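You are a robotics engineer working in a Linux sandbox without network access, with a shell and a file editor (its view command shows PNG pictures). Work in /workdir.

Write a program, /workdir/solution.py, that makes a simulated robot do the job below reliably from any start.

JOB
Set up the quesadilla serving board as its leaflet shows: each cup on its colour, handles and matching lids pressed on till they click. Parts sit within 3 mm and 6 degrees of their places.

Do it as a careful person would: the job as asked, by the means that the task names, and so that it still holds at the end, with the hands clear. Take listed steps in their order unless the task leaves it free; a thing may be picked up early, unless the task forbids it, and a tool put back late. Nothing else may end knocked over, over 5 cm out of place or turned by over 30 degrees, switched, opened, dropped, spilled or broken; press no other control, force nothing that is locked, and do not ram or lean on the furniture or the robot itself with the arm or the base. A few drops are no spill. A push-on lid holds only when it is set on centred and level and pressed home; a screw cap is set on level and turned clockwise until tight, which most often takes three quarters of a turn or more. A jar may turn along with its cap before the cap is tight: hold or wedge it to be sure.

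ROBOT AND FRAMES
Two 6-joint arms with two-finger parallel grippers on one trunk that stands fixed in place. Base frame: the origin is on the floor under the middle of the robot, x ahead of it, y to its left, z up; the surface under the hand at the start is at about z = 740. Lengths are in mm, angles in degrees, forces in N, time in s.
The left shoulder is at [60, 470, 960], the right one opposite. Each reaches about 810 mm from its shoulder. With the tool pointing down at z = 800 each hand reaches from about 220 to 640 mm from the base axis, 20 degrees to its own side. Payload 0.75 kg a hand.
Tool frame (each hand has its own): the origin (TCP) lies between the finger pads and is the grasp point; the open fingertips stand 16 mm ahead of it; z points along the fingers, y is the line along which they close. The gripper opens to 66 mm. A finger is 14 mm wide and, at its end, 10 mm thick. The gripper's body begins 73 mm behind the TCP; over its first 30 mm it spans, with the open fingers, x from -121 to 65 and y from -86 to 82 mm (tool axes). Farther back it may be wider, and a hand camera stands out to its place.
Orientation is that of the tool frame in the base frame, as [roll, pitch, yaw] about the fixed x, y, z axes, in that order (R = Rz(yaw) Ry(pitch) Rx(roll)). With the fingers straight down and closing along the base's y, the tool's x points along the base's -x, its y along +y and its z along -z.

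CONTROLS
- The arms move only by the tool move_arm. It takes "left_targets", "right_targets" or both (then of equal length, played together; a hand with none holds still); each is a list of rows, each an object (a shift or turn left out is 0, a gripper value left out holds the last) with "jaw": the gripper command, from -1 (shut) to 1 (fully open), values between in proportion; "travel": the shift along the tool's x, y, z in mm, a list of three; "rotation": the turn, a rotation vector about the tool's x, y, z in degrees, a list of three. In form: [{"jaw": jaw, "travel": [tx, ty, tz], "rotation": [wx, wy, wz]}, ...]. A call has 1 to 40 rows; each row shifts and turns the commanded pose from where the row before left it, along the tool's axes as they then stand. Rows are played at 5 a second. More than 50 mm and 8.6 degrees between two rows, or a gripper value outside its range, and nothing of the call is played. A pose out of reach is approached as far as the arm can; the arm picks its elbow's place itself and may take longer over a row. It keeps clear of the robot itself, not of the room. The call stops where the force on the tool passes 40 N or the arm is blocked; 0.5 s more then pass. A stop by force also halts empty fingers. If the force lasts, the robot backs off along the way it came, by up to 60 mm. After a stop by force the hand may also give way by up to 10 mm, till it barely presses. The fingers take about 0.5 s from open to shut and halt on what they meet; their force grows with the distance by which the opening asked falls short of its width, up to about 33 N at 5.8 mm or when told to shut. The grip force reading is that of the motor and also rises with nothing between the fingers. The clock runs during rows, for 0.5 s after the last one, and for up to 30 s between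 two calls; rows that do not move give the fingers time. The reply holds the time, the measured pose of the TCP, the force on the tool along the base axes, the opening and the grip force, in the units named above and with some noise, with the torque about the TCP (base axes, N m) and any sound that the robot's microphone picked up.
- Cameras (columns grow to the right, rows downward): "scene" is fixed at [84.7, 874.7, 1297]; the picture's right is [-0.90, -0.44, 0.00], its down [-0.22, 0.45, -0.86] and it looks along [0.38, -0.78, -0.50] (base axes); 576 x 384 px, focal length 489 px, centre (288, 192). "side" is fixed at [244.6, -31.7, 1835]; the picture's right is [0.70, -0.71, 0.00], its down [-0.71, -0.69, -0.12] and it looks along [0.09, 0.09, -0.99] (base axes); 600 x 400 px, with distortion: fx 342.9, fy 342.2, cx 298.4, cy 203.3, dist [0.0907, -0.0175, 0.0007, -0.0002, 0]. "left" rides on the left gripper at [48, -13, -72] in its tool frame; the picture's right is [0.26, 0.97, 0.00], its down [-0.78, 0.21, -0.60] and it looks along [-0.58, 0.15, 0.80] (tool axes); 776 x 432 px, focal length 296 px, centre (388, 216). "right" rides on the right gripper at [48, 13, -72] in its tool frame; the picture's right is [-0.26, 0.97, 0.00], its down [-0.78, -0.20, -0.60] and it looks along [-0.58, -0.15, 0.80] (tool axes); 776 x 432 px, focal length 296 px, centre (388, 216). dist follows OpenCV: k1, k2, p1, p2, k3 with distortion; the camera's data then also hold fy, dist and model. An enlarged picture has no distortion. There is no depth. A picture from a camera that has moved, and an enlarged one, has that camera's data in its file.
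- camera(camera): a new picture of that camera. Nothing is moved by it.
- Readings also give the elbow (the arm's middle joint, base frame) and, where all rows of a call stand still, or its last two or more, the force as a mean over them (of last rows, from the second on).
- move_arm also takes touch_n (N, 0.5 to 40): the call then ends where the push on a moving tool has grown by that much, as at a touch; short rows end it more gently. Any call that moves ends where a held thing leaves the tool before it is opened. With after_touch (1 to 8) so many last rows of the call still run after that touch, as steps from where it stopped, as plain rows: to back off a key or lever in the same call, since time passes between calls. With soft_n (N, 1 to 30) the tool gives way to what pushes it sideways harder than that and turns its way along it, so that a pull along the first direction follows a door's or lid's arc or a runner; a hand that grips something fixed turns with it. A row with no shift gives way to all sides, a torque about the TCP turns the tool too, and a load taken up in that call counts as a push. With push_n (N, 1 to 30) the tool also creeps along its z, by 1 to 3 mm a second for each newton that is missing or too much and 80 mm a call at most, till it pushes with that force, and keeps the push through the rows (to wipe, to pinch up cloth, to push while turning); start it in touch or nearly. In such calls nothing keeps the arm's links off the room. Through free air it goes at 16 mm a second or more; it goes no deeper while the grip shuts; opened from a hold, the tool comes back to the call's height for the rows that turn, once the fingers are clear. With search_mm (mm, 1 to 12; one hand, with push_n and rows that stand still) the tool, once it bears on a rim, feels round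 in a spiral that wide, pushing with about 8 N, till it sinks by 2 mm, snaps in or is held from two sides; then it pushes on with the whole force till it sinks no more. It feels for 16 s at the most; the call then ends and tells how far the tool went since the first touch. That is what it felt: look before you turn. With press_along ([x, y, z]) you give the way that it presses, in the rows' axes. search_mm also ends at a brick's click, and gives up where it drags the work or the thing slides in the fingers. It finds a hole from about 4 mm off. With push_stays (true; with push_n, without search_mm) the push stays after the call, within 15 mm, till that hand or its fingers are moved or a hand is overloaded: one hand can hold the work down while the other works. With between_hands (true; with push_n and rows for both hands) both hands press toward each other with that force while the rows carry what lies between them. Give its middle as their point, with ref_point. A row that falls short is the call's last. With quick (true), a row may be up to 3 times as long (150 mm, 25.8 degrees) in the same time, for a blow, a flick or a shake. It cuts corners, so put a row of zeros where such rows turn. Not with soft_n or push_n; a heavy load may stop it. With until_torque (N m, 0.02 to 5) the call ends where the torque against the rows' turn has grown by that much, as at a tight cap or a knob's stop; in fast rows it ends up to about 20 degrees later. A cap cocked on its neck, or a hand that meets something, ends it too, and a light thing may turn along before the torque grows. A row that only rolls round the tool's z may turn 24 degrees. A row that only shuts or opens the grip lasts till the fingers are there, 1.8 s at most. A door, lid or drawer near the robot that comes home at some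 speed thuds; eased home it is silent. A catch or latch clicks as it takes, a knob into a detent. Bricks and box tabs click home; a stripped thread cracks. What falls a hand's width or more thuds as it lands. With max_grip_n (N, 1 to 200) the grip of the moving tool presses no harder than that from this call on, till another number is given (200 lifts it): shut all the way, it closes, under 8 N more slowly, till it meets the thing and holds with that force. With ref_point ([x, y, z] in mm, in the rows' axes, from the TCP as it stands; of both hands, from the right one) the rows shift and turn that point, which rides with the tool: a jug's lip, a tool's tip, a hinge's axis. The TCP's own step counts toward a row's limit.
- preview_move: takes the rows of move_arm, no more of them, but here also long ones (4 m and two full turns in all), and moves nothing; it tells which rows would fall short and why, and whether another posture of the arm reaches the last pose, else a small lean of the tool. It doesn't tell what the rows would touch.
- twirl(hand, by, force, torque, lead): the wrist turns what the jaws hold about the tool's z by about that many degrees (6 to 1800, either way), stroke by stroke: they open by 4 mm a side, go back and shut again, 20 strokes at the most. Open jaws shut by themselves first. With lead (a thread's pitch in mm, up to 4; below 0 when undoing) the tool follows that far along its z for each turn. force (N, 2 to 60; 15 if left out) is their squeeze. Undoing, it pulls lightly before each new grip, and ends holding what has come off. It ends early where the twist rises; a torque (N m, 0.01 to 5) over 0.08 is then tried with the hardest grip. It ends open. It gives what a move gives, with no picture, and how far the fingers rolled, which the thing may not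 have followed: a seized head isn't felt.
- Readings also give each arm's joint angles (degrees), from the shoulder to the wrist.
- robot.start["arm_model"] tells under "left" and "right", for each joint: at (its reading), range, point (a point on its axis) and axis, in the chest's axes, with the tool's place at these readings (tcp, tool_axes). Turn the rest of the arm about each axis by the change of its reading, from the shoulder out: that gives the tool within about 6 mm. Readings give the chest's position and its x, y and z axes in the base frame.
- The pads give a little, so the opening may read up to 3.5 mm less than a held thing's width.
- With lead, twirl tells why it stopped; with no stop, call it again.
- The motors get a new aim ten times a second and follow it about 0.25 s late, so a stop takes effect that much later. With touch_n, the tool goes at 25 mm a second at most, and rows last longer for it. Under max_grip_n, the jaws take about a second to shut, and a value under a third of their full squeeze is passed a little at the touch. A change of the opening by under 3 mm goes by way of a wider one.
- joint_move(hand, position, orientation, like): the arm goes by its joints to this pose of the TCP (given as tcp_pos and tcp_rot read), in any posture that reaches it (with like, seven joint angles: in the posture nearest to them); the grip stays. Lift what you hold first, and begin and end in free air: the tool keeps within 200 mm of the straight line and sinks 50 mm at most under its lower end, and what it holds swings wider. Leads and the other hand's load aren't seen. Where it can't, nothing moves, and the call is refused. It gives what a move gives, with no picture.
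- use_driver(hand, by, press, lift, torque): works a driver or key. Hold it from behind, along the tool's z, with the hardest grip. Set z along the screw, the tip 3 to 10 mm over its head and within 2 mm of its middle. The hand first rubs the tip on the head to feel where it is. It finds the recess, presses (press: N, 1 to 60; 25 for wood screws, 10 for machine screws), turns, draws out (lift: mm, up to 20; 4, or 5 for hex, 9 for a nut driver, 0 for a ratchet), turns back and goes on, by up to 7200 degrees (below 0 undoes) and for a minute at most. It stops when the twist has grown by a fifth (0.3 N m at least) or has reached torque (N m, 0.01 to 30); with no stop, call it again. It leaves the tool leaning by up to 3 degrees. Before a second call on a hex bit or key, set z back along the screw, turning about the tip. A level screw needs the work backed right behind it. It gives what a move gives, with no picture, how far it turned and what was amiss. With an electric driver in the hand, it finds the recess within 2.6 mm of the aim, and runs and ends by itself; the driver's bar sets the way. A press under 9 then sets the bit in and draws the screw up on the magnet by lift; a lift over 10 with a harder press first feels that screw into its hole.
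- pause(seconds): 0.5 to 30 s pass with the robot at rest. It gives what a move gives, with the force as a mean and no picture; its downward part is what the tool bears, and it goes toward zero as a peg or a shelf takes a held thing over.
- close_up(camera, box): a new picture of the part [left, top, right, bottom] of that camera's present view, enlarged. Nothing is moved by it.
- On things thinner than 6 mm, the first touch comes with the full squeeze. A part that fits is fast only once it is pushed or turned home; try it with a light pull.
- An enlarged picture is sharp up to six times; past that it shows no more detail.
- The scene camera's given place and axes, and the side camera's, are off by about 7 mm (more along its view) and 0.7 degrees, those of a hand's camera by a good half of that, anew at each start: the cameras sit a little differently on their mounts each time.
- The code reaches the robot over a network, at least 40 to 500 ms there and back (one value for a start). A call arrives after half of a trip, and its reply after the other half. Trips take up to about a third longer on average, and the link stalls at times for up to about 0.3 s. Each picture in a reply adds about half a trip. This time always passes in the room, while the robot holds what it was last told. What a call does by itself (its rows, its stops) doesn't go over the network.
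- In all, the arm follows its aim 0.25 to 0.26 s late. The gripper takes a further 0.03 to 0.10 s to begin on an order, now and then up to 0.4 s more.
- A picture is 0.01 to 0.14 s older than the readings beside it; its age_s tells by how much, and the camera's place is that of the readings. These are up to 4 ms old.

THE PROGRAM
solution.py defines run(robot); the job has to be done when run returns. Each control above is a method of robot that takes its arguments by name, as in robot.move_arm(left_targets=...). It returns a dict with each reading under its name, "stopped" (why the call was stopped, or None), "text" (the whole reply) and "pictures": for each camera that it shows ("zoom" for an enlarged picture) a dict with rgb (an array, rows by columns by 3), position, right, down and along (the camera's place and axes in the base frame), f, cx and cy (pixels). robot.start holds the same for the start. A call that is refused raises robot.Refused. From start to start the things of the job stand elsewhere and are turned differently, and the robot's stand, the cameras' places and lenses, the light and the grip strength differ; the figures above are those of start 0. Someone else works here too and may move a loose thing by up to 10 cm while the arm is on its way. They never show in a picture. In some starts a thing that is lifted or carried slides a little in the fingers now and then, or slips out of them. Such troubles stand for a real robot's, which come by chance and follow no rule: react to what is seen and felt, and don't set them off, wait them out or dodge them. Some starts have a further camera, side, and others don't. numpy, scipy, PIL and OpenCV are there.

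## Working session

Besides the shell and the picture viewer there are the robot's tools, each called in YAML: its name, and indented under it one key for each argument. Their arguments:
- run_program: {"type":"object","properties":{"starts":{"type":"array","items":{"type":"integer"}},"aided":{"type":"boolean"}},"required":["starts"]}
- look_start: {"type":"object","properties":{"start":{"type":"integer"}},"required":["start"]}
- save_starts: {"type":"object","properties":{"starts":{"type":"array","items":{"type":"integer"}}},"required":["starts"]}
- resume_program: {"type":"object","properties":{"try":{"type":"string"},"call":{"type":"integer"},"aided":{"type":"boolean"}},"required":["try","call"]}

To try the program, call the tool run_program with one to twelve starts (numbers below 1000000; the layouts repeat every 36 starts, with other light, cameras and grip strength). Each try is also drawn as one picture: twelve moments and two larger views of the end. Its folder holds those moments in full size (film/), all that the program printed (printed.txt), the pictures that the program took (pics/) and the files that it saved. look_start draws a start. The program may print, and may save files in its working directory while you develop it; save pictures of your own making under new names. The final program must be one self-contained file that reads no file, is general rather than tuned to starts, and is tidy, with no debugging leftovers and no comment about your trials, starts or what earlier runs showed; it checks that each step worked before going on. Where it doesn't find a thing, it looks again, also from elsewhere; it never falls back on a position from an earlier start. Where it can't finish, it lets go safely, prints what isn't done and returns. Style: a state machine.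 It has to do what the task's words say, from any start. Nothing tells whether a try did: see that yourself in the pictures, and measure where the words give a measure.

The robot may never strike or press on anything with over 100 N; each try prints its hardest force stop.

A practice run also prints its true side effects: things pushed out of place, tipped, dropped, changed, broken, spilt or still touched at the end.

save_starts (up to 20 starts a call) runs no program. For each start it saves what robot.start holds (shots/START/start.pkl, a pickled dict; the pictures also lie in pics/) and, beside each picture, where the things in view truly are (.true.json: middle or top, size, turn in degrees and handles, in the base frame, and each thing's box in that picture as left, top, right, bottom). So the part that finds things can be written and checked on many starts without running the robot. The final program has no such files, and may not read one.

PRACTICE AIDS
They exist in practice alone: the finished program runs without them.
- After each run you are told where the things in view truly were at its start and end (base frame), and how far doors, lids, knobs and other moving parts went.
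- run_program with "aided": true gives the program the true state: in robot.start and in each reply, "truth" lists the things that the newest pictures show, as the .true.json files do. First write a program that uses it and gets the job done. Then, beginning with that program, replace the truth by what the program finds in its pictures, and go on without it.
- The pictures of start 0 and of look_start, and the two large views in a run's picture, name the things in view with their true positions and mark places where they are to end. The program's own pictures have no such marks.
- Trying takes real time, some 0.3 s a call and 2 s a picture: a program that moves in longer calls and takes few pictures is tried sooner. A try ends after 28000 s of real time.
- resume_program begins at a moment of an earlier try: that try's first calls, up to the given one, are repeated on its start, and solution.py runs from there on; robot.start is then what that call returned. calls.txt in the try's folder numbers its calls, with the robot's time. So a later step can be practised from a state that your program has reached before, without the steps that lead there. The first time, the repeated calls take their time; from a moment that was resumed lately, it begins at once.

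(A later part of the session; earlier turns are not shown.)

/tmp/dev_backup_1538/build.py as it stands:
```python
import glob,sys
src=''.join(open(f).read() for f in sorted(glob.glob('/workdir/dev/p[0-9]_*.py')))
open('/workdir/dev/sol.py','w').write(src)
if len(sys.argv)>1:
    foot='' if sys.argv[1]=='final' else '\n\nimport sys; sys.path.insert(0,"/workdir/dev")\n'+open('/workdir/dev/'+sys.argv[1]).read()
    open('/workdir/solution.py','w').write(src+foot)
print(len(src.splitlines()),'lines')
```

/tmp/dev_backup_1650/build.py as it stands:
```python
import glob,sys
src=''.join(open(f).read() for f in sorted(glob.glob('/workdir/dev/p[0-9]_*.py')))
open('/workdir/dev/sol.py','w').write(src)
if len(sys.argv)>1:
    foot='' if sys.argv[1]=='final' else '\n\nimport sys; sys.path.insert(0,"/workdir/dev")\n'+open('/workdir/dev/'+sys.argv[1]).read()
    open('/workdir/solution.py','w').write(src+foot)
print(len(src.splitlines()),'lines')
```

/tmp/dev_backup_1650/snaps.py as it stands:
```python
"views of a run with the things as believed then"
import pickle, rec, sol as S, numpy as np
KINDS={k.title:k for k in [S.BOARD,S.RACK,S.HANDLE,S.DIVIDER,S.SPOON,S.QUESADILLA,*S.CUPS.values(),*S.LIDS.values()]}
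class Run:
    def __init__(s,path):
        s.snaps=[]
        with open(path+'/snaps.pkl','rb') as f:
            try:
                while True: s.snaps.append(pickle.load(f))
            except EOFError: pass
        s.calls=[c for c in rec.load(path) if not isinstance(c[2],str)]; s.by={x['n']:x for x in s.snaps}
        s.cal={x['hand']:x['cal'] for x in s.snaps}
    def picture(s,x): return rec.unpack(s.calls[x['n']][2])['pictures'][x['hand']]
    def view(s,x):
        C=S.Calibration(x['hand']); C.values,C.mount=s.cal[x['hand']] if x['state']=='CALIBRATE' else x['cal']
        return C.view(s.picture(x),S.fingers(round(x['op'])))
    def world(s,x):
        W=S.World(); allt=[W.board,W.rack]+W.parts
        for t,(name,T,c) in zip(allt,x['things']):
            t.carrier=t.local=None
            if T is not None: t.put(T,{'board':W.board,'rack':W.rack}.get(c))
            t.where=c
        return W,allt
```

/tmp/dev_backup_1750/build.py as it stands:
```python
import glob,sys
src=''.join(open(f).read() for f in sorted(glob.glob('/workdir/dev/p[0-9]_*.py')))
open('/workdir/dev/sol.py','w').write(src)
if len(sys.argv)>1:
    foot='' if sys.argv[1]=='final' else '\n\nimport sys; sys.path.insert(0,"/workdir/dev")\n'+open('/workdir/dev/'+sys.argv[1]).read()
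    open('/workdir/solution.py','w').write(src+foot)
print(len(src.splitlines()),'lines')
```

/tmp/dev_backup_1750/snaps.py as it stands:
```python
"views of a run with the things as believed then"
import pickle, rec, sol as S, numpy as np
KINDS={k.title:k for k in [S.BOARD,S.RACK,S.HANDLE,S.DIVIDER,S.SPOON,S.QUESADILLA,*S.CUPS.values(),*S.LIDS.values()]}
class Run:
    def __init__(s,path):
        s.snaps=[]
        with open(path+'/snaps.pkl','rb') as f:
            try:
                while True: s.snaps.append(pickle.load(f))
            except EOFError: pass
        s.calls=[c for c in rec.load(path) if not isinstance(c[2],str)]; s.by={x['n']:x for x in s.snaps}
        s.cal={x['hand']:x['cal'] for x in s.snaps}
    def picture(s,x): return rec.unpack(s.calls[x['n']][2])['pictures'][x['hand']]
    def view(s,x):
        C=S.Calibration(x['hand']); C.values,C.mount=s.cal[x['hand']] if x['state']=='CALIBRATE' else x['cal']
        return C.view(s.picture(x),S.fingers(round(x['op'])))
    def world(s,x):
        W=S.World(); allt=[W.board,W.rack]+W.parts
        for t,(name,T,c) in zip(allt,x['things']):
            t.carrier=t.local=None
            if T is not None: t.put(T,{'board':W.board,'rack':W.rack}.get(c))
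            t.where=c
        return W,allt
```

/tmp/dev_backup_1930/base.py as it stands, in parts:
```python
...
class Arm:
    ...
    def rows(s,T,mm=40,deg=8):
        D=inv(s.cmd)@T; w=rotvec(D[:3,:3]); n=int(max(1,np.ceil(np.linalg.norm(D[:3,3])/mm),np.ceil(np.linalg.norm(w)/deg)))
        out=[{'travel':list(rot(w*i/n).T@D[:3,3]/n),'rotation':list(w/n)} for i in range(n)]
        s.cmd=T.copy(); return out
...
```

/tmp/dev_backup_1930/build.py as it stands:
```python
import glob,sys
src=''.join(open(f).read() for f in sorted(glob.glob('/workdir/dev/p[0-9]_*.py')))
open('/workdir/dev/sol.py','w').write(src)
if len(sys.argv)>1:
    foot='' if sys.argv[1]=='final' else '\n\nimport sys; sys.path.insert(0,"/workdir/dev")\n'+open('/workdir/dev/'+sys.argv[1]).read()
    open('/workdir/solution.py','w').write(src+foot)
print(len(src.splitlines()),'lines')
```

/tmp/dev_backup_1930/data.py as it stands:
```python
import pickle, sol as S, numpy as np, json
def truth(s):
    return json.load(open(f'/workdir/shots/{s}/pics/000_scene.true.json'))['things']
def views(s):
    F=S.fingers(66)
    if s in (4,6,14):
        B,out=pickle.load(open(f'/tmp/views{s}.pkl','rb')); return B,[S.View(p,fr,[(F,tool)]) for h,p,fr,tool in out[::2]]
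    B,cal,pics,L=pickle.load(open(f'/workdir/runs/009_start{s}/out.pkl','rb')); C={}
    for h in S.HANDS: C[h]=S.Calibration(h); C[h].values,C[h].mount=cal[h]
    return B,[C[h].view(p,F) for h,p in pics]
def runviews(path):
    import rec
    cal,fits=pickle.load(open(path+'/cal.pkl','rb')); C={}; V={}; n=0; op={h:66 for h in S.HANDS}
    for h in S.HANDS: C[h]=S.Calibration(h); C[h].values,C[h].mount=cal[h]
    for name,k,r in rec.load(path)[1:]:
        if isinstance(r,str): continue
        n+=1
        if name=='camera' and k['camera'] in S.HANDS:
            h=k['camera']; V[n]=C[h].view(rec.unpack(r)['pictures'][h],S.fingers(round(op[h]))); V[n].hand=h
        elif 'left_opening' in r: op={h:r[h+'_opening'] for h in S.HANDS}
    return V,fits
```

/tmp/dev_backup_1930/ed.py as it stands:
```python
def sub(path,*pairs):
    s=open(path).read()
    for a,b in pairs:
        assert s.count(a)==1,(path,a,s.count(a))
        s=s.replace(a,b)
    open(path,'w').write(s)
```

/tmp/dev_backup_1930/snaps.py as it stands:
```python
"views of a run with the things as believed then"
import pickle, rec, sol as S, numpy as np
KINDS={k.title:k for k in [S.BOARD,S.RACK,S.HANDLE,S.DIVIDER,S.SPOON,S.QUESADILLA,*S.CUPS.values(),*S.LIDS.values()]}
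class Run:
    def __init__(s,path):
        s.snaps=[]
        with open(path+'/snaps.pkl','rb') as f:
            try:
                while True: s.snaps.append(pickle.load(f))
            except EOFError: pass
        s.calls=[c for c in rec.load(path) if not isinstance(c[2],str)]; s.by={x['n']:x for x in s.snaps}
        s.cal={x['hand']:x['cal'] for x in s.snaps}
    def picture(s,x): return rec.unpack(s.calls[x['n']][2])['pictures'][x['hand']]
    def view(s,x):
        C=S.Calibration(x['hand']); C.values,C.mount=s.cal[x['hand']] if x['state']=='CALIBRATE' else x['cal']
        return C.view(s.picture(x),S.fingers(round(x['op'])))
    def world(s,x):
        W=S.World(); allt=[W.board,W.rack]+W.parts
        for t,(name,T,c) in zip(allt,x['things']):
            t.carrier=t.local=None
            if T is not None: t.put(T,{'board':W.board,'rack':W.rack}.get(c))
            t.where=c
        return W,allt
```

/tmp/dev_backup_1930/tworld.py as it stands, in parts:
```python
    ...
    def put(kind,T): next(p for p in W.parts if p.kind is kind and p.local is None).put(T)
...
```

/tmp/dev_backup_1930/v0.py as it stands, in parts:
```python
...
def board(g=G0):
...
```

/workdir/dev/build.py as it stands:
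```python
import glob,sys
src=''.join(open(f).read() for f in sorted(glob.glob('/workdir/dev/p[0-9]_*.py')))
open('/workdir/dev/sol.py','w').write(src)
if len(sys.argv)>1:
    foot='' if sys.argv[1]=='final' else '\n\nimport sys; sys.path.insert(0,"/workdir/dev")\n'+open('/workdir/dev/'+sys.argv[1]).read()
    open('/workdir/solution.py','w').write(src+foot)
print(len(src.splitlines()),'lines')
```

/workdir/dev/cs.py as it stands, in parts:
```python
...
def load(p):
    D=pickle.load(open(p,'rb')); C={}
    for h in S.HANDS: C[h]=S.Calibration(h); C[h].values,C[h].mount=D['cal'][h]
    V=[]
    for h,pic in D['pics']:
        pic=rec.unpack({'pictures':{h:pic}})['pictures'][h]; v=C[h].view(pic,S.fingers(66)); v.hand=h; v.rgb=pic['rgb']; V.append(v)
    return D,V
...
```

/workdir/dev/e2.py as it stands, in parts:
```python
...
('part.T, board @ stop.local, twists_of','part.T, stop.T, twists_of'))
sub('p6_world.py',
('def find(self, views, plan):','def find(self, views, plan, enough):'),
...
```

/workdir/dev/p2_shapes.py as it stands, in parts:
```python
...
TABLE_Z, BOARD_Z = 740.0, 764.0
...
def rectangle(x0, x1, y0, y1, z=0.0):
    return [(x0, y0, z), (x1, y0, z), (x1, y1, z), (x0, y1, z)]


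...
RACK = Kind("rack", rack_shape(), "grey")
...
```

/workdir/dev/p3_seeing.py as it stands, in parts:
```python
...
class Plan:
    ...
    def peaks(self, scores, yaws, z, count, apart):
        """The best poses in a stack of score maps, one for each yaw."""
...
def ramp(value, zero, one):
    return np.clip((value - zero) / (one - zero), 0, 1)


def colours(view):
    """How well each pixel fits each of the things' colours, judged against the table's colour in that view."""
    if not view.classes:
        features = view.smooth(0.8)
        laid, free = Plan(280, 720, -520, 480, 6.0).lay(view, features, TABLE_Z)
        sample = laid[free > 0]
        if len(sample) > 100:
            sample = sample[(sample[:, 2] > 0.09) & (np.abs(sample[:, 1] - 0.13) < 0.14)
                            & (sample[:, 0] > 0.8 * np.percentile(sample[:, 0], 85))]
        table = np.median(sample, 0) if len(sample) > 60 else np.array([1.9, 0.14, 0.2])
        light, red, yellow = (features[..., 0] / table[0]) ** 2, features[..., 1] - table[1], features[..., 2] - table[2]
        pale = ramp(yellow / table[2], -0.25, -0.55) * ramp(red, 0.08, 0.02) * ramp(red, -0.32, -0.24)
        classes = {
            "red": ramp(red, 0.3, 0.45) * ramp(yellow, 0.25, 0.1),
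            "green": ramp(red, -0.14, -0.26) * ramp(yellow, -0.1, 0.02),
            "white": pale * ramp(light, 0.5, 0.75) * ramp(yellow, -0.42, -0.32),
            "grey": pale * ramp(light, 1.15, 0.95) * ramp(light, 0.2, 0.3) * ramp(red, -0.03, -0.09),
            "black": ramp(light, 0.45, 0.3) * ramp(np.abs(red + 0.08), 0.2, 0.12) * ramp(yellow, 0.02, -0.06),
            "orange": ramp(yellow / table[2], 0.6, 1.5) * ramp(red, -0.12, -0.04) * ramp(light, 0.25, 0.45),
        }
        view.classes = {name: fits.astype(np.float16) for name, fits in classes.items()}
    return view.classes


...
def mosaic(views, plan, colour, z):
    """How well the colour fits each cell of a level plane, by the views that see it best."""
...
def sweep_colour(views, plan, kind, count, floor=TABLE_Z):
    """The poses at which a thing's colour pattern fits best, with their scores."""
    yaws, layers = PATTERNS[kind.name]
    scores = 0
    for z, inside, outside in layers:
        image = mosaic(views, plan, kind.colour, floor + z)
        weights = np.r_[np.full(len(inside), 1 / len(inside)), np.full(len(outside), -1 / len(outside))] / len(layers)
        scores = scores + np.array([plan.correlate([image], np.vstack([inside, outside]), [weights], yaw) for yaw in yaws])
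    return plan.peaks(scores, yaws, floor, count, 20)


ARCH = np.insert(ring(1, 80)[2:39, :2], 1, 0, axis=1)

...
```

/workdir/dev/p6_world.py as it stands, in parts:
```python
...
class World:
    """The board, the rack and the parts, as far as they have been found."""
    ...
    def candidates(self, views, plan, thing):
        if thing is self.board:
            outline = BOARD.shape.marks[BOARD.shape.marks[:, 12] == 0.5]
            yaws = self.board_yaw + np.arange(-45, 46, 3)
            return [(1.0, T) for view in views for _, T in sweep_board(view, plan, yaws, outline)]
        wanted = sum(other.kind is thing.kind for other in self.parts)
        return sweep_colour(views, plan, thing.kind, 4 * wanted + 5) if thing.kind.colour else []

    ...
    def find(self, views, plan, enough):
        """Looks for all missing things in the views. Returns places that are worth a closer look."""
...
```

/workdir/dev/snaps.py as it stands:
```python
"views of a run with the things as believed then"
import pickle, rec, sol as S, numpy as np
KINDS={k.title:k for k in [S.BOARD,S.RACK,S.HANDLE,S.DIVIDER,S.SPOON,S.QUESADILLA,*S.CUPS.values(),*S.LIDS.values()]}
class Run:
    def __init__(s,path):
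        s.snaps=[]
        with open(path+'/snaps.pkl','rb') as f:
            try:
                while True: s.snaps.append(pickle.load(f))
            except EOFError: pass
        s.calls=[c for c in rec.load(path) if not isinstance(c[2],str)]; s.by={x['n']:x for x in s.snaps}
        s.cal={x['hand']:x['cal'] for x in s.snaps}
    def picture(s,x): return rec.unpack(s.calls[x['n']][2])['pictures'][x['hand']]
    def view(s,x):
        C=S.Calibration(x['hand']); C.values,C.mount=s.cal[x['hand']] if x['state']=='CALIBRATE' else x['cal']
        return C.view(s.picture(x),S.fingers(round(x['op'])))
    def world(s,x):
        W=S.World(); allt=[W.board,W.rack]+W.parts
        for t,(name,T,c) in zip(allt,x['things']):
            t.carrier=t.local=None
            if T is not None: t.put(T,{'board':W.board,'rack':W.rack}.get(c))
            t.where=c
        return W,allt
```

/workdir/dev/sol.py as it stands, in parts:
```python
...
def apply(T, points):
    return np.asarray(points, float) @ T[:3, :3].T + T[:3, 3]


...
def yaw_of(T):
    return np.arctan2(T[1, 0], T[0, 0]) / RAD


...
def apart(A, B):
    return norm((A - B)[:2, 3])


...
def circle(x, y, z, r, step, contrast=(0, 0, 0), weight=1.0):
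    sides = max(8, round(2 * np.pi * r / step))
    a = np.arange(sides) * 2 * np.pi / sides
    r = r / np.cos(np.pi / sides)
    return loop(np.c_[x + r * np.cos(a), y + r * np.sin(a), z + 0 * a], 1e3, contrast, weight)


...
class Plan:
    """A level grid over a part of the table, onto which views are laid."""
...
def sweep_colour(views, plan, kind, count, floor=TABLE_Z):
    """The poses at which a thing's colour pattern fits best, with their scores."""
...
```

```bash
cd /workdir/dev; cat cs.py ds.py; ls /tmp/ds | head -50; python - <<'E'
import pickle,numpy as np,collections
R=pickle.load(open('/tmp/rows.pkl','rb'))
print(len(R),R[0])
g=collections.defaultdict(list)
for n,i,h,t,c,f in R: g[n].append((t,c,f))
np.set_printoptions(precision=2,suppress=True,linewidth=200)
for n,v in sorted(g.items()):
    t=np.array([x[0] for x in v]);f=np.array([x[2] for x in v]);c=np.array([x[1] for x in v])
    light=(f[:,0]/t[:,0])**2; red=f[:,1]-t[:,1]; yel=f[:,2]-t[:,2]
    P=[1,5,25,50,75,95,99]
    print(n,len(v)); print('   light',np.percentile(light,P),' red',np.percentile(red,P),' yel',np.percentile(yel,P))
    print('   absred',np.percentile(f[:,1],P),' absyel',np.percentile(f[:,2],P), 'yel/t',np.percentile(yel/t[:,2],P))
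E
```

```text
import glob,pickle,numpy as np,sol as S,cv2,rec,snaps
def load(p):
    D=pickle.load(open(p,'rb')); C={}
    for h in S.HANDS: C[h]=S.Calibration(h); C[h].values,C[h].mount=D['cal'][h]
    V=[]
    for h,pic in D['pics']:
        pic=rec.unpack({'pictures':{h:pic}})['pictures'][h]; v=C[h].view(pic,S.fingers(66)); v.hand=h; v.rgb=pic['rgb']; V.append(v)
    return D,V
if __name__=='__main__':
  rows=[]
  for r,p in enumerate(sorted(glob.glob('/tmp/ds/*'))):
    D,V=load(p); bl=[(snaps.KINDS[n].shape,T) for n,T in D['things']]; tb={h:[] for h in S.HANDS}
    for v in V:
        F=v.smooth(0.8); plan=S.Plan(280,720,-520,480,6.0); laid,free=plan.lay(v,F,740); top=plan.lay(v,v.rgb.max(2).astype('f4'),740)[0][free>0]; s=laid[free>0]
        if len(s)<100: continue
        k=(s[:,2]>0.09)&(np.abs(s[:,1]-0.13)<0.14)&(s[:,0]>0.8*np.percentile(s[:,0],85))
        if k.sum()<60: continue
        table=np.median(s[k],0); clip=(top[k]>250).mean(); tb[v.hand].append(np.r_[table,clip])
        for i,(n,T) in enumerate(D['things']):
            if 'cup' in n: pts={n+' fill':S.ring(10,8)+(0,0,24),n+' rim':S.ring(24,12)+(0,0,33.6)}
            elif 'lid' in n: pts={n:S.ring(17,12)+(0,0,8.9)}
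            elif n=='rack': pts={n:S.patch(-60,60,-65,-50,10)+(0,0,18.1)}
            elif n=='handle': pts={n:S.bar(0,30,1)+(0,0,38.2)}
            else: pts={n:S.apply(S.inv(T),S.filling(v,T,.6))}
            for name,P in pts.items():
                P=S.apply(T,P); P=P[v.sees(P,bl[:i]+bl[i+1:])] if len(P) else P
                ray=v.eye-T[:3,3]
                if len(P)>3 and ray[2]/S.norm(ray)>.72: rows.append((name,r,v.hand,table,clip,np.median(v.sample(v.project(P)[None],0.8)[0],0)))
    print(p[-11:],*['%s %s'%(h[0],np.percentile(tb[h],[10,50,90],axis=0)[:,1:].T.round(2).tolist()) for h in S.HANDS])
  pickle.dump(rows,open('/tmp/rows.pkl','wb'))
"survey data set: calibration pictures with the true places"
import snaps,sys,glob,pickle,os,re,numpy as np,sol as S,cv2,data
os.makedirs('/tmp/ds',exist_ok=True)
for p in sorted(glob.glob('/workdir/runs/*/snaps.pkl')):
    d=os.path.dirname(p); name=os.path.basename(d)
    if os.path.exists('/tmp/ds/'+name): continue
    try: R=snaps.Run(d)
    except Exception as e: print(name,'x',e); continue
    xs=[x for x in R.snaps if x['state']=='CALIBRATE']; later=[x for x in R.snaps if x['state']!='CALIBRATE']
    if not later or 'cal' not in xs[0]: print(name,'short'); continue
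    start=int(name.split('start')[1]); T=data.truth(start%36); things=[]
    dv=np.array([t['centre'][:2]+[t['yaw']] for t in T if t['name']=='divider']).mean(0); things.append(('rack',S.flat(dv[0],dv[1],740,dv[2])))
    for t in T:
        if t['name']=='toasted quesadilla': things.append(('quesadilla',S.flat(*t['centre'][:2],t['foot_top_z'][0],t['yaw']+90)))
        for n,c in (('salsa','red'),('sour','white'),('guac','green')):
            if t['name'].startswith(n): things.append((c+' cup',S.flat(*t['centre'][:2],740)))
    b=[t for t in T if 'board' in t['name']][0]; B=later[0]['things'][0][1]; fix=B@S.inv(S.flat(*b['centre'][:2],764,b['yaw']))
    things=[(n,fix@P) for n,P in things]+[(n,P) for n,P,c in later[0]['things'] if P is not None and ('lid' in n or n=='handle')]
    cal={h:next(x['cal'] for x in reversed(xs) if x['hand']==h) for h in S.HANDS}; cal.update({later[0]['hand']:later[0]['cal']})
    pics=[(x['hand'],R.calls[x['n']][2]['pictures'][x['hand']]) for x in xs]
    pickle.dump(dict(things=things,board=B,cal=R.cal,pics=pics),open('/tmp/ds/'+name,'wb')); print(name,len(pics),len(things),end='; ')
019_start15
019_start3
020_start0
020_start11
020_start15
020_start16
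020_start17
020_start7
020_start8
021_start10
021_start11
021_start12
021_start18
021_start19
021_start8
022_start36
022_start37
022_start38
022_start39
022_start40
022_start41
022_start42
022_start43
023_start44
023_start45
023_start46
023_start48
023_start49
023_start50
023_start51
023_start52
024_start80
024_start81
024_start82
024_start83
024_start84
024_start85
024_start86
024_start87
024_start88
024_start89
024_start90
024_start91
2394 ('rack', 0, 'left', array([1.9151955 , 0.15910372, 0.21038312], dtype=float32), np.float64(0.00030721966205837174), array([1.7207532 , 0.01788736, 0.04654033], dtype=float32))
green cup fill 128
   light [0.51 0.58 0.78 0.87 0.93 1.   1.04]  red [-0.23 -0.22 -0.2  -0.18 -0.17 -0.14 -0.03]  yel [0.15 0.19 0.26 0.31 0.36 0.38 0.4 ]
   absred [-0.14 -0.11 -0.07 -0.05 -0.03 -0.   -0.  ]  absyel [0.32 0.36 0.42 0.48 0.53 0.58 0.62] yel/t [0.72 1.07 1.53 1.84 2.05 2.86 3.01]
green cup rim 133
   light [0.41 0.45 0.58 0.65 0.73 0.84 0.89]  red [-0.5  -0.47 -0.38 -0.32 -0.25 -0.17 -0.09]  yel [0.04 0.06 0.11 0.16 0.2  0.24 0.26]
   absred [-0.4  -0.34 -0.26 -0.2  -0.13 -0.05 -0.01]  absyel [0.2  0.23 0.28 0.33 0.37 0.43 0.45] yel/t [0.26 0.34 0.69 0.91 1.15 1.5  1.76]
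green lid 166
   light [0.35 0.44 0.52 0.58 0.62 0.71 0.75]  red [-0.54 -0.53 -0.51 -0.49 -0.45 -0.35 -0.28]  yel [0.11 0.14 0.18 0.2  0.22 0.24 0.24]
   absred [-0.47 -0.42 -0.39 -0.35 -0.32 -0.24 -0.2 ]  absyel [0.25 0.29 0.34 0.37 0.4  0.44 0.47] yel/t [0.64 0.78 0.97 1.14 1.36 1.69 2.02]
handle 336
   light [0.2  0.24 0.29 0.32 0.35 0.42 0.51]  red [-0.15 -0.14 -0.12 -0.11 -0.1  -0.06  0.03]  yel [-0.25 -0.24 -0.21 -0.2  -0.18 -0.16 -0.12]
   absred [-0.07 -0.03  0.    0.03  0.05  0.08  0.09]  absyel [-0.09 -0.08 -0.05 -0.02  0.01  0.04  0.06] yel/t [-1.77 -1.56 -1.28 -1.11 -0.95 -0.82 -0.71]
quesadilla 688
   light [0.55 0.78 0.95 1.01 1.05 1.15 1.26]  red [-0.08 -0.03  0.04  0.06  0.07  0.1   0.11]  yel [0.02 0.17 0.32 0.38 0.43 0.49 0.54]
   absred [0.04 0.09 0.16 0.19 0.21 0.24 0.27]  absyel [0.2  0.37 0.5  0.57 0.62 0.69 0.75] yel/t [0.08 0.85 1.65 1.98 2.37 2.97 3.56]
rack 122
   light [0.73 0.76 0.81 0.84 0.88 0.93 0.98]  red [-0.16 -0.15 -0.14 -0.14 -0.13 -0.12 -0.07]  yel [-0.19 -0.18 -0.17 -0.16 -0.16 -0.15 -0.14]
   absred [-0.05 -0.04 -0.01 -0.    0.01  0.03  0.03]  absyel [-0.02 -0.01  0.    0.03  0.05  0.07  0.07] yel/t [-1.18 -1.09 -0.99 -0.85 -0.77 -0.69 -0.66]
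red cup fill 117
   light [0.38 0.39 0.46 0.5  0.55 0.69 0.74]  red [0.29 0.32 0.54 0.59 0.63 0.67 0.7 ]  yel [-0.18 -0.11 -0.02  0.02  0.06  0.09  0.1 ]
   absred [0.41 0.45 0.66 0.72 0.76 0.81 0.83]  absyel [-0.03  0.05  0.15  0.2   0.24  0.28  0.3 ] yel/t [-1.18 -0.59 -0.12  0.14  0.35  0.56  0.63]
red cup rim 143
   light [0.38 0.43 0.5  0.55 0.6  0.74 0.83]  red [0.1  0.27 0.42 0.52 0.56 0.63 0.72]  yel [-0.18 -0.15 -0.08 -0.05 -0.02  0.02  0.06]
   absred [0.23 0.4  0.56 0.64 0.69 0.76 0.85]  absyel [-0.01  0.04  0.1   0.13  0.16  0.21  0.26] yel/t [-1.06 -0.81 -0.44 -0.27 -0.11  0.13  0.29]
red lid 156
   light [0.36 0.43 0.49 0.53 0.58 0.66 0.72]  red [0.36 0.4  0.52 0.58 0.63 0.66 0.68]  yel [-0.16 -0.15 -0.09 -0.07 -0.04 -0.02 -0.01]
   absred [0.49 0.53 0.63 0.7  0.76 0.81 0.83]  absyel [-0.01  0.02  0.08  0.11  0.13  0.16  0.18] yel/t [-1.06 -0.86 -0.5  -0.37 -0.26 -0.16 -0.08]
white cup fill 125
   light [1.01 1.06 1.19 1.27 1.33 1.42 1.58]  red [-0.15 -0.13 -0.11 -0.1  -0.1  -0.08 -0.01]  yel [-0.2  -0.19 -0.15 -0.14 -0.14 -0.13 -0.11]
   absred [-0.05 -0.    0.01  0.02  0.04  0.06  0.06]  absyel [-0.02 -0.01  0.01  0.03  0.05  0.09  0.09] yel/t [-1.15 -1.08 -0.93 -0.83 -0.75 -0.62 -0.6 ]
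white cup rim 149
   light [0.88 0.99 1.11 1.18 1.26 1.35 1.52]  red [-0.13 -0.12 -0.1  -0.09 -0.09 -0.06 -0.  ]  yel [-0.18 -0.17 -0.15 -0.14 -0.13 -0.12 -0.09]
   absred [-0.04  0.    0.01  0.03  0.05  0.07  0.08]  absyel [-0.02 -0.    0.02  0.03  0.05  0.09  0.1 ] yel/t [-1.15 -1.01 -0.9  -0.82 -0.73 -0.62 -0.54]
white lid 131
   light [1.02 1.05 1.15 1.26 1.31 1.39 1.42]  red [-0.14 -0.13 -0.1  -0.1  -0.09 -0.08 -0.02]  yel [-0.2  -0.17 -0.15 -0.14 -0.14 -0.13 -0.12]
   absred [-0.05 -0.01  0.01  0.03  0.04  0.06  0.08]  absyel [-0.03 -0.01  0.    0.02  0.04  0.07  0.08] yel/t [-1.26 -1.09 -0.98 -0.85 -0.77 -0.68 -0.66]
```

```bash
cd /workdir/dev; cat > t22.py <<'E'
"rank and score of the true places in the colour sweeps"
import glob,sys,pickle,numpy as np,sol as S,cs,snaps,collections,multiprocessing as mp,cv2
cv2.setNumThreads(1)
def one(p):
    D,V=cs.load(p); mid=D['board'][1,3]; plan=S.Plan(220,780,mid-540,mid+440,3.0); out=[]
    for name in dict.fromkeys(n for n,T in D['things']):
        k=snaps.KINDS[name]; Ts=[T for n,T in D['things'] if n==name]
        c=S.sweep_colour(V,plan,k,14)
        for T in Ts:
            hit=[(i,s,P) for i,(s,P) in enumerate(c) if S.apart(P,T)<12 and (k is not S.RACK or abs((S.yaw_of(P)-S.yaw_of(T)+180)%360-180)<14)]
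            out.append((name,p[-11:],hit[0][0] if hit else 99,hit[0][1] if hit else 0,max([s for s,P in c if all(S.apart(P,Q)>30 for Q in Ts)]+[0])))
    return out
if __name__=='__main__':
    R=sum(mp.Pool(2).map(one,sorted(glob.glob('/tmp/ds/*')),1),[])
    g=collections.defaultdict(list)
    for r in R: g[r[0]].append(r)
    np.set_printoptions(precision=2,suppress=True,linewidth=200)
    for n,v in sorted(g.items()):
        s=np.array([r[3] for r in v]); print(n,len(v),'score',np.percentile(s,[0,5,25,50,75]),'other',np.percentile([r[4] for r in v],[50,90]),'ranks',sorted(collections.Counter(r[2] for r in v).items()))
        print('    worst',[(r[1],r[2],round(r[3],2)) for r in sorted(v,key=lambda r:r[3])[:4]])
E
python build.py >/dev/null; time OMP_NUM_THREADS=1 python t22.py
```

```text
green cup 43 score [0.1  0.3  0.45 0.5  0.55] other [0.91 0.95] ranks [(1, 34), (2, 4), (3, 3), (5, 1), (13, 1)]
    worst [('024_start83', 13, 0.1), ('024_start81', 5, 0.28), ('/020_start7', 3, 0.29), ('024_start91', 1, 0.36)]
green lid 43 score [0.82 0.99 0.99 1.   1.  ] other [0.41 0.43] ranks [(0, 43)]
    worst [('024_start83', 0, 0.82), ('024_start82', 0, 0.98), ('023_start46', 0, 0.99), ('021_start10', 0, 0.99)]
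handle 86 score [0.41 0.56 0.68 0.76 0.8 ] other [0.53 0.6 ] ranks [(0, 43), (1, 36), (2, 5), (4, 1), (8, 1)]
    worst [('/020_start0', 8, 0.41), ('024_start87', 2, 0.5), ('022_start36', 4, 0.5), ('024_start85', 2, 0.54)]
quesadilla 172 score [0.38 0.46 0.58 0.64 0.68] other [0.47 0.56] ranks [(0, 43), (1, 42), (2, 40), (3, 32), (4, 7), (5, 4), (6, 3), (11, 1)]
    worst [('024_start91', 11, 0.38), ('024_start81', 5, 0.39), ('023_start46', 5, 0.4), ('021_start19', 5, 0.41)]
rack 43 score [0.61 0.73 0.8  0.81 0.83] other [0.72 0.82] ranks [(0, 35), (1, 6), (3, 1), (11, 1)]
    worst [('024_start91', 11, 0.61), ('021_start19', 3, 0.69), ('022_start38', 1, 0.73), ('022_start41', 1, 0.74)]
red cup 43 score [0.58 0.63 0.7  0.77 0.82] other [0.87 0.93] ranks [(0, 13), (1, 30)]
    worst [('023_start48', 1, 0.58), ('024_start90', 1, 0.62), ('/021_start8', 1, 0.63), ('/020_start8', 1, 0.63)]
red lid 43 score [0.56 0.68 0.96 0.98 0.99] other [0.61 0.68] ranks [(0, 42), (1, 1)]
    worst [('022_start36', 1, 0.56), ('/019_start3', 0, 0.65), ('022_start39', 0, 0.67), ('/020_start0', 0, 0.83)]
white cup 43 score [0.77 0.85 0.92 0.96 0.98] other [0.94 0.97] ranks [(0, 31), (1, 12)]
    worst [('024_start87', 1, 0.77), ('023_start45', 1, 0.79), ('/021_start8', 1, 0.85), ('022_start37', 1, 0.85)]
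white lid 43 score [0.92 0.97 0.99 0.99 1.  ] other [0.74 0.83] ranks [(0, 43)]
    worst [('024_start82', 0, 0.92), ('024_start88', 0, 0.96), ('/019_start3', 0, 0.97), ('021_start10', 0, 0.97)]
real	1m7.065s
user	2m2.105s
sys	0m1.317s
```

```bash
cd /workdir/dev; cat > e.py <<'E'
from ed import sub
sub('p3_seeing.py',
('''        light, red, yellow = (features''','''        table[1] = max(table[1], 0.09)
        light, red, yellow = (features'''),
('''ramp(red, -0.14, -0.26) * ramp(yellow, -0.1, 0.02),''','''ramp(0.6 * yellow - red, 0.18, 0.3) * ramp(red, -0.05, -0.11) * ramp(yellow, -0.1, 0.02),'''),
('''pale * ramp(light, 1.15, 0.95) * ramp(light, 0.2, 0.3) * ramp(red, -0.03, -0.09),''',
 '''pale * ramp(light, 1.3, 1.05) * ramp(light, 0.3, 0.45) * ramp(red, -0.03, -0.09) * ramp(yellow, -0.31, -0.23),'''),
('''plan.peaks(scores, yaws, floor, count, 20)''','''plan.peaks(scores, yaws, floor, count, 45 if kind is RACK else 20)'''),
)
E
python e.py; python build.py >/dev/null; time OMP_NUM_THREADS=1 python t22.py | grep -A1 -E "^(green|rack|handle|ques)"
```

```text
green cup 43 score [0.54 0.73 0.83 0.87 0.92] other [0.91 0.95] ranks [(0, 20), (1, 22), (2, 1)]
    worst [('024_start83', 2, 0.54), ('024_start81', 1, 0.71), ('/020_start7', 1, 0.72), ('022_start41', 1, 0.78)]
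green lid 43 score [0.98 0.99 0.99 1.   1.  ] other [0.65 0.82] ranks [(0, 43)]
    worst [('024_start82', 0, 0.98), ('021_start10', 0, 0.98), ('023_start46', 0, 0.98), ('023_start50', 0, 0.99)]
handle 86 score [0.41 0.56 0.68 0.76 0.8 ] other [0.53 0.6 ] ranks [(0, 43), (1, 36), (2, 5), (4, 1), (8, 1)]
    worst [('/020_start0', 8, 0.41), ('024_start87', 2, 0.5), ('022_start36', 4, 0.5), ('024_start85', 2, 0.54)]
quesadilla 172 score [0.38 0.46 0.58 0.64 0.68] other [0.47 0.56] ranks [(0, 43), (1, 42), (2, 40), (3, 33), (4, 6), (5, 4), (6, 3), (11, 1)]
    worst [('024_start91', 11, 0.38), ('024_start81', 5, 0.39), ('023_start46', 5, 0.4), ('021_start19', 5, 0.41)]
rack 43 score [0.   0.81 0.83 0.85 0.86] other [0.76 0.78] ranks [(0, 42), (99, 1)]
    worst [('022_start41', 99, 0), ('021_start19', 0, 0.73), ('/020_start8', 0, 0.81), ('/021_start8', 0, 0.81)]
real	1m10.514s
user	2m5.273s
sys	0m1.175s
```

```bash
cd /workdir/dev; cat > e.py <<'E'
from ed import sub
sub('p3_seeing.py',('''45 if kind is RACK else 20)''','''20)'''))
E
python e.py; python build.py >/dev/null; sed -i 's/for name in dict.fromkeys(n for n,T in D\[.things.\]):/for name in (sys.argv[1:] or dict.fromkeys(n for n,T in D["things"])):/' t22.py;  OMP_NUM_THREADS=1 python t22.py rack
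python - <<'E'
import cs,sol as S,numpy as np,cv2
D,V=cs.load('/tmp/ds/022_start41'); mid=D['board'][1,3]; plan=S.Plan(220,780,mid-540,mid+440,3.0)
T=D['things'][0][1]; print(T[:2,3],S.yaw_of(T))
for s,P in S.sweep_colour(V,plan,S.RACK,8): print(round(s,2),P[:2,3],round(S.yaw_of(P)))
im=S.mosaic(V,plan,'grey',758); 
D2,V2=cs.load('/tmp/ds/024_start91'); mid=D2['board'][1,3]; plan=S.Plan(220,780,mid-540,mid+440,3.0); im2=S.mosaic(V2,plan,'grey',758)
cv2.imwrite('/tmp/m.png',cv2.resize((np.hstack([im,im2])*255).astype('u1'),None,fx=2,fy=2))
E
```

```text
rack 43 score [0.73 0.81 0.83 0.85 0.86] other [0.76 0.78] ranks [(0, 42), (3, 1)]
    worst [('021_start19', 0, 0.73), ('022_start41', 3, 0.76), ('/020_start8', 0, 0.81), ('/021_start8', 0, 0.81)]
[424.64675775 358.27335429] -85.41768401209322
0.85 [427.         345.96457521] -90
0.82 [ 373.         -368.03542479] 0
0.8 [ 418.         -368.03542479] 0
0.76 [424.         366.96457521] -78
0.76 [ 421.         -461.03542479] -144
0.74 [289.         345.96457521] 96
0.73 [ 373.         -461.03542479] 144
0.73 [ 391.         -359.03542479] 0
```

View /tmp/m.png

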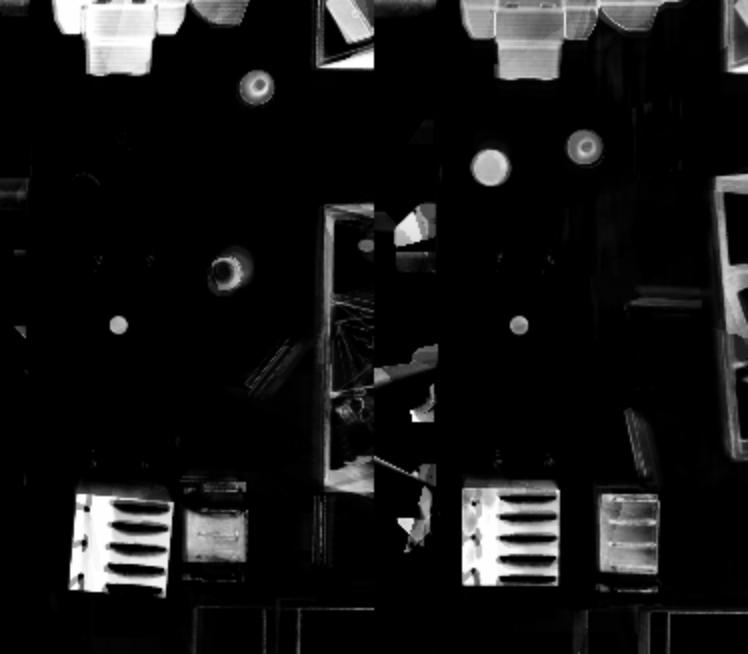

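```bash
cd /workdir/dev; cat > e.py <<'E'
from ed import sub
sub('p6_world.py',('''wanted = sum(other.kind is thing.kind for other in self.parts)''','''wanted = sum(other.kind is thing.kind for other in [self.rack] + self.parts)'''))
E
python e.py; python build.py >/dev/null; cat > t23.py <<'E'
"whole survey on the stored pictures"
import glob,sys,pickle,time,numpy as np,sol as S,cs,snaps,collections,multiprocessing as mp,cv2
cv2.setNumThreads(1)
def one(p):
    D,V=cs.load(p); mid=D['board'][1,3]; W=S.World(); W.board.put(D['board']); t=time.time()
    hints=W.find(V,S.Plan(220,780,mid-540,mid+440,3.0),0.52); out=[]
    for th in [W.rack]+W.parts[8:]:
        Ts=[T for n,T in D['things'] if n==th.kind.title]
        if th.local is None: out.append('MISS '+th.kind.title)
        else:
            d=min([S.apart(T,th.T) for T in Ts]+[999])
            if d>9: out.append('off %s %d %s'%(th.kind.title,d,th.T[:2,3].round()))
    print(p[-11:],round(time.time()-t),out,len(hints),flush=True)
if __name__=='__main__': mp.Pool(2).map(one,sorted(glob.glob('/tmp/ds/*')),1)
E
OMP_NUM_THREADS=1 python t23.py > /tmp/t23.txt 2>&1 &
cat tworld.py; bash lg.sh 024_start86 | tail -20; python -c "
import data
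for t in data.truth(14): print(t['name'],t['centre'],t['yaw'])"
```

```text
import sys,time; sys.path.insert(0,'/workdir/dev')
from sol import *; import data, sol as S
np.set_printoptions(suppress=True,precision=1,linewidth=200)
def world(s):
    T=data.truth(s); b=[t for t in T if 'board' in t['name']][0]; W=World()
    W.board.put(flat(*b['centre'][:2],764,b['yaw']))
    d=np.array([t['centre'][:2]+[t['yaw']] for t in T if t['name']=='divider']).mean(0)
    W.rack.put(flat(d[0],d[1],740,d[2]))
    def put(kind,T): next(p for p in W.parts if p.kind is kind and p.local is None).put(T)
    for t in T:
        if t['name']=='toasted quesadilla': put(QUESADILLA,flat(*t['centre'][:2],t['foot_top_z'][0],t['yaw']+90))
        for n,c in (('salsa','red'),('sour','white'),('guac','green')):
            if t['name'].startswith(n): put(CUPS[c],flat(*t['centre'][:2],740))
    return W
class R: start={'text':''}|{h+k:v for h in HANDS for k,v in (('_opening',66),('_tcp_rot',[180,0,180]),('_tcp_pos',np.array([400,0,1000.])))}
if __name__=='__main__':
  for s in map(int,sys.argv[1:]):
    J=Job(R); J.world=W=world(s); [setattr(x,"carrier",W.board) for x in J.seats]; t=time.time(); out=[]
    W.missing=lambda:[]
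    while True:
        due=[x for x in J.seats if not x.part and x.tries<TRIES]
        if not due: break
        if not any(p.kind is due[0].kind and p.local is not None and p not in [x.part for x in J.seats] for p in W.parts):
            p=next(p for p in W.parts if p.kind is due[0].kind and p.local is None); p.put(W.board.T@due[0].local,W.board); due[0].part=p; continue
        try: J.choose()
        except Trouble as e: out.append(J.goal.kind.name[0]+'--'); J.goal.tries=99; continue
        c=J.carry; k=J.part.kind; A=J.part.T@c.grip.pose
        J.arm=J.arms[c.hand]; J.arm.load=J.part; J.part.carrier=J.arm; J.part.local=inv(c.held); g=J.delivery(J.seat); J.arm.load=None
        B=J.seat.T@g.pose
        a,b=(drawn_in(c.hand,shift(z=100)@P,-4) for P in (A,B)); way=swing(c.hand,a,b,30)
        tilt=max(lean_of(P@inv(c.held)) for P in way)
        out.append('%s%s%d/%.0f%s%s%s'%(k.name[0].upper(),c.hand[0],180-lean_of(c.held),c.cost,'t%.0f'%((c.grip.opening-k.width-k.spare)/.6) if c.grip.opening>k.width+k.spare else '','>' if J.seat is not J.goal else '','~%d'%tilt if tilt>1 else ''))
        J.part.put(J.seat.T,J.seat.carrier)
        if J.seat is J.goal: J.seat.part=J.part
    print(s,W.board.T[:2,3],' '.join(out),'%.0fs'%(time.time()-t),flush=True)
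771 shown quesadilla [ 0.0 0.1 -0.3 0.0 0.3 0.0]
787 -- RELEASE height 3.1 off [ 2.7 -0.7]
795 checked quesadilla [ 3.5 -1.7 -0.0 -0.2 -0.0 -0.2] NOT OK TRUE [-2.2 0.8 0.1] yaw -1 tilt 0
795 ===== quesadilla from [408.6 -29.5 763.8] to [-39.5 0.0] right cost 3.4 lean 8 open 20
816 shown quesadilla [-0.3 -0.1 0.8 -0.1 -0.4 -0.2]
831 -- RELEASE height 2.2 off [0.9 1.1]
839 checked quesadilla [ 0.6 1.4 -0.2 0.1 -0.0 0.1] ok TRUE [-0.4 -2.4 0.1] yaw 0 tilt 0
839 ===== quesadilla from [597.9 209.7 741.6] to [-10.5 0.0] left cost 5.8 lean 16 open 25
859 shown quesadilla [-1.5 0.1 1.6 0.2 -0.5 0.1]
875 -- RELEASE height 0.3 off [-0.0 -1.2]
883 checked quesadilla [ 0.8 -1.2 -0.1 0.1 0.0 -0.2] ok TRUE [-0.2 0.5 0.1] yaw -1 tilt 0
887 checked spoon [ 0.0 0.1 0.1 -0.5 0.5 0.4] ok TRUE [-0.2 -1.5 -0.3] yaw 0 tilt 0
887 checked spoon [ 0.0 0.1 0.1 -0.2 0.4 0.7] ok TRUE [ 0.2 -1.3 -0.3] yaw 0 tilt 0
887 checked spoon [ 0.0 0.1 0.1 -0.3 0.4 0.3] ok TRUE [ 0.6 -1.2 -0.3] yaw 0 tilt 0
891 checked quesadilla [ 1.7 -0.1 -0.2 -0.3 0.0 -1.3] ok TRUE [ 0.8 -0.3 0.1] yaw 0 tilt 0
891 checked quesadilla [ 0.8 -0.7 -0.3 -0.2 -0.0 -0.5] ok TRUE [ 0.7 -1.4 0.1] yaw 0 tilt 0
891 checked quesadilla [ 1.0 1.1 -0.2 -0.3 -0.0 0.2] ok TRUE [-0.3 -1.4 0.1] yaw 0 tilt 0
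891 checked quesadilla [ 0.2 -1.5 -0.1 -0.2 0.0 -0.5] ok TRUE [-0.2 0.5 0.1] yaw -1 tilt 0
891 !! Not done: a green lid is not in its place.
892 !! 892 calls 1956
serving board [396.0, 14.0, 757.0] 94.0
divider [373.0, 337.0, 769.0] -86.0
divider [375.0, 307.0, 769.0] -86.0
divider [377.0, 277.0, 769.0] -86.0
divider [379.0, 247.0, 769.0] -86.0
divider [382.0, 217.0, 769.0] -86.0
dip spoon [294.0, 321.0, 786.0] -86.0
dip spoon [297.0, 271.0, 786.0] -86.0
dip spoon [301.0, 221.0, 786.0] -86.0
toasted quesadilla [581.0, 306.0, 770.0] -86.0
toasted quesadilla [584.0, 273.0, 770.0] -86.0
toasted quesadilla [518.0, 373.0, 766.0] -78.0
toasted quesadilla [589.0, 205.0, 770.0] -86.0
salsa cup [406.0, -203.0, 757.0] 82.0
sour cream cup [526.0, -267.0, 757.0] 162.0
guacamole cup [316.0, -218.0, 757.0] 101.0
```

```bash
cd /workdir/dev; sleep 200; cat /tmp/t23.txt
```

```text
/019_start3 11 [] 0
019_start15 11 [] 0
/020_start0 12 [] 0
020_start11 12 [] 0
020_start15 12 [] 0
020_start16 12 [] 0
020_start17 11 [] 0
/020_start7 12 [] 0
/020_start8 11 [] 0
021_start10 11 [] 0
021_start11 13 [] 0
021_start12 12 [] 0
021_start19 8 [] 0
021_start18 13 [] 0
/021_start8 11 [] 0
022_start36 12 [] 0
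022_start37 9 [] 0
022_start38 12 [] 0
022_start39 8 [] 0
022_start41 8 [] 0
022_start40 12 [] 0
022_start42 10 [] 0
022_start43 9 [] 0
023_start44 12 [] 0
023_start45 10 [] 0
023_start46 12 [] 0
023_start48 12 ['MISS red cup', 'MISS quesadilla'] 4
023_start49 12 ['off quesadilla 12 [658. 317.]', 'off quesadilla 9 [571.  57.]'] 0
023_start50 12 [] 0
023_start51 10 [] 0
023_start52 11 [] 0
024_start80 9 [] 0
024_start81 8 ['MISS quesadilla'] 2
024_start82 9 ['MISS red cup'] 2
024_start83 10 [] 0
024_start84 9 [] 0
024_start85 12 [] 0
024_start86 9 [] 0
024_start87 13 ['MISS white cup'] 1
024_start88 10 [] 0
```

```bash
cd /workdir/dev; tail -3 /tmp/t23.txt; cat > e.py <<'E'
from ed import sub
sub('p3_seeing.py',
('''            "orange": ramp(''','''            "bare": ramp(np.abs(yellow / table[2] - 0.05), 0.5, 0.35) * ramp(np.abs(red), 0.14, 0.1) * ramp(light, 0.3, 0.4),
            "orange": ramp('''),
('''ARCH = np''','''def clearings(views, plan):
    """Places with nothing but bare table around them."""
    bare = cv2.GaussianBlur(mosaic(views, plan, "bare", TABLE_Z), (0, 0), 1.0) > 0.6
    room = cv2.distanceTransform(np.pad(bare, 1).astype(np.uint8), cv2.DIST_L2, 5)[1:-1, 1:-1] * plan.cell
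    return [T for radius, T in plan.peaks([np.minimum(room, 70)], [0], TABLE_Z, 30, 60) if radius > 48]


ARCH = np'''))
E
python e.py; python build.py; python - <<'E'
import cs,sol as S,numpy as np,cv2
ims=[]
for n in '024_start86 024_start83 024_start84 024_start91 022_start41 021_start19'.split():
    D,V=cs.load('/tmp/ds/'+n); mid=D['board'][1,3]; plan=S.Plan(220,780,mid-540,mid+440,3.0)
    im=cv2.cvtColor((S.mosaic(V,plan,'bare',740)*200).astype('u1'),cv2.COLOR_GRAY2BGR)
    px=lambda p:tuple(((np.array(p[:2])-plan.corner)/3).astype(int).tolist())
    for T in S.clearings(V,plan): cv2.circle(im,px(T[:2,3]),3,(0,0,255),-1)
    cv2.polylines(im,[np.array([px(p) for p in S.apply(D['board'],S.rectangle(-160,160,-100,100))])],True,(255,0,0))
    ims.append(im)
cv2.imwrite('/tmp/m.png',cv2.resize(np.hstack(ims),None,fx=1.3,fy=1.3))
E
```

```text
024_start89 12 [] 0
024_start90 12 [] 0
024_start91 11 [] 0
1929 lines
```

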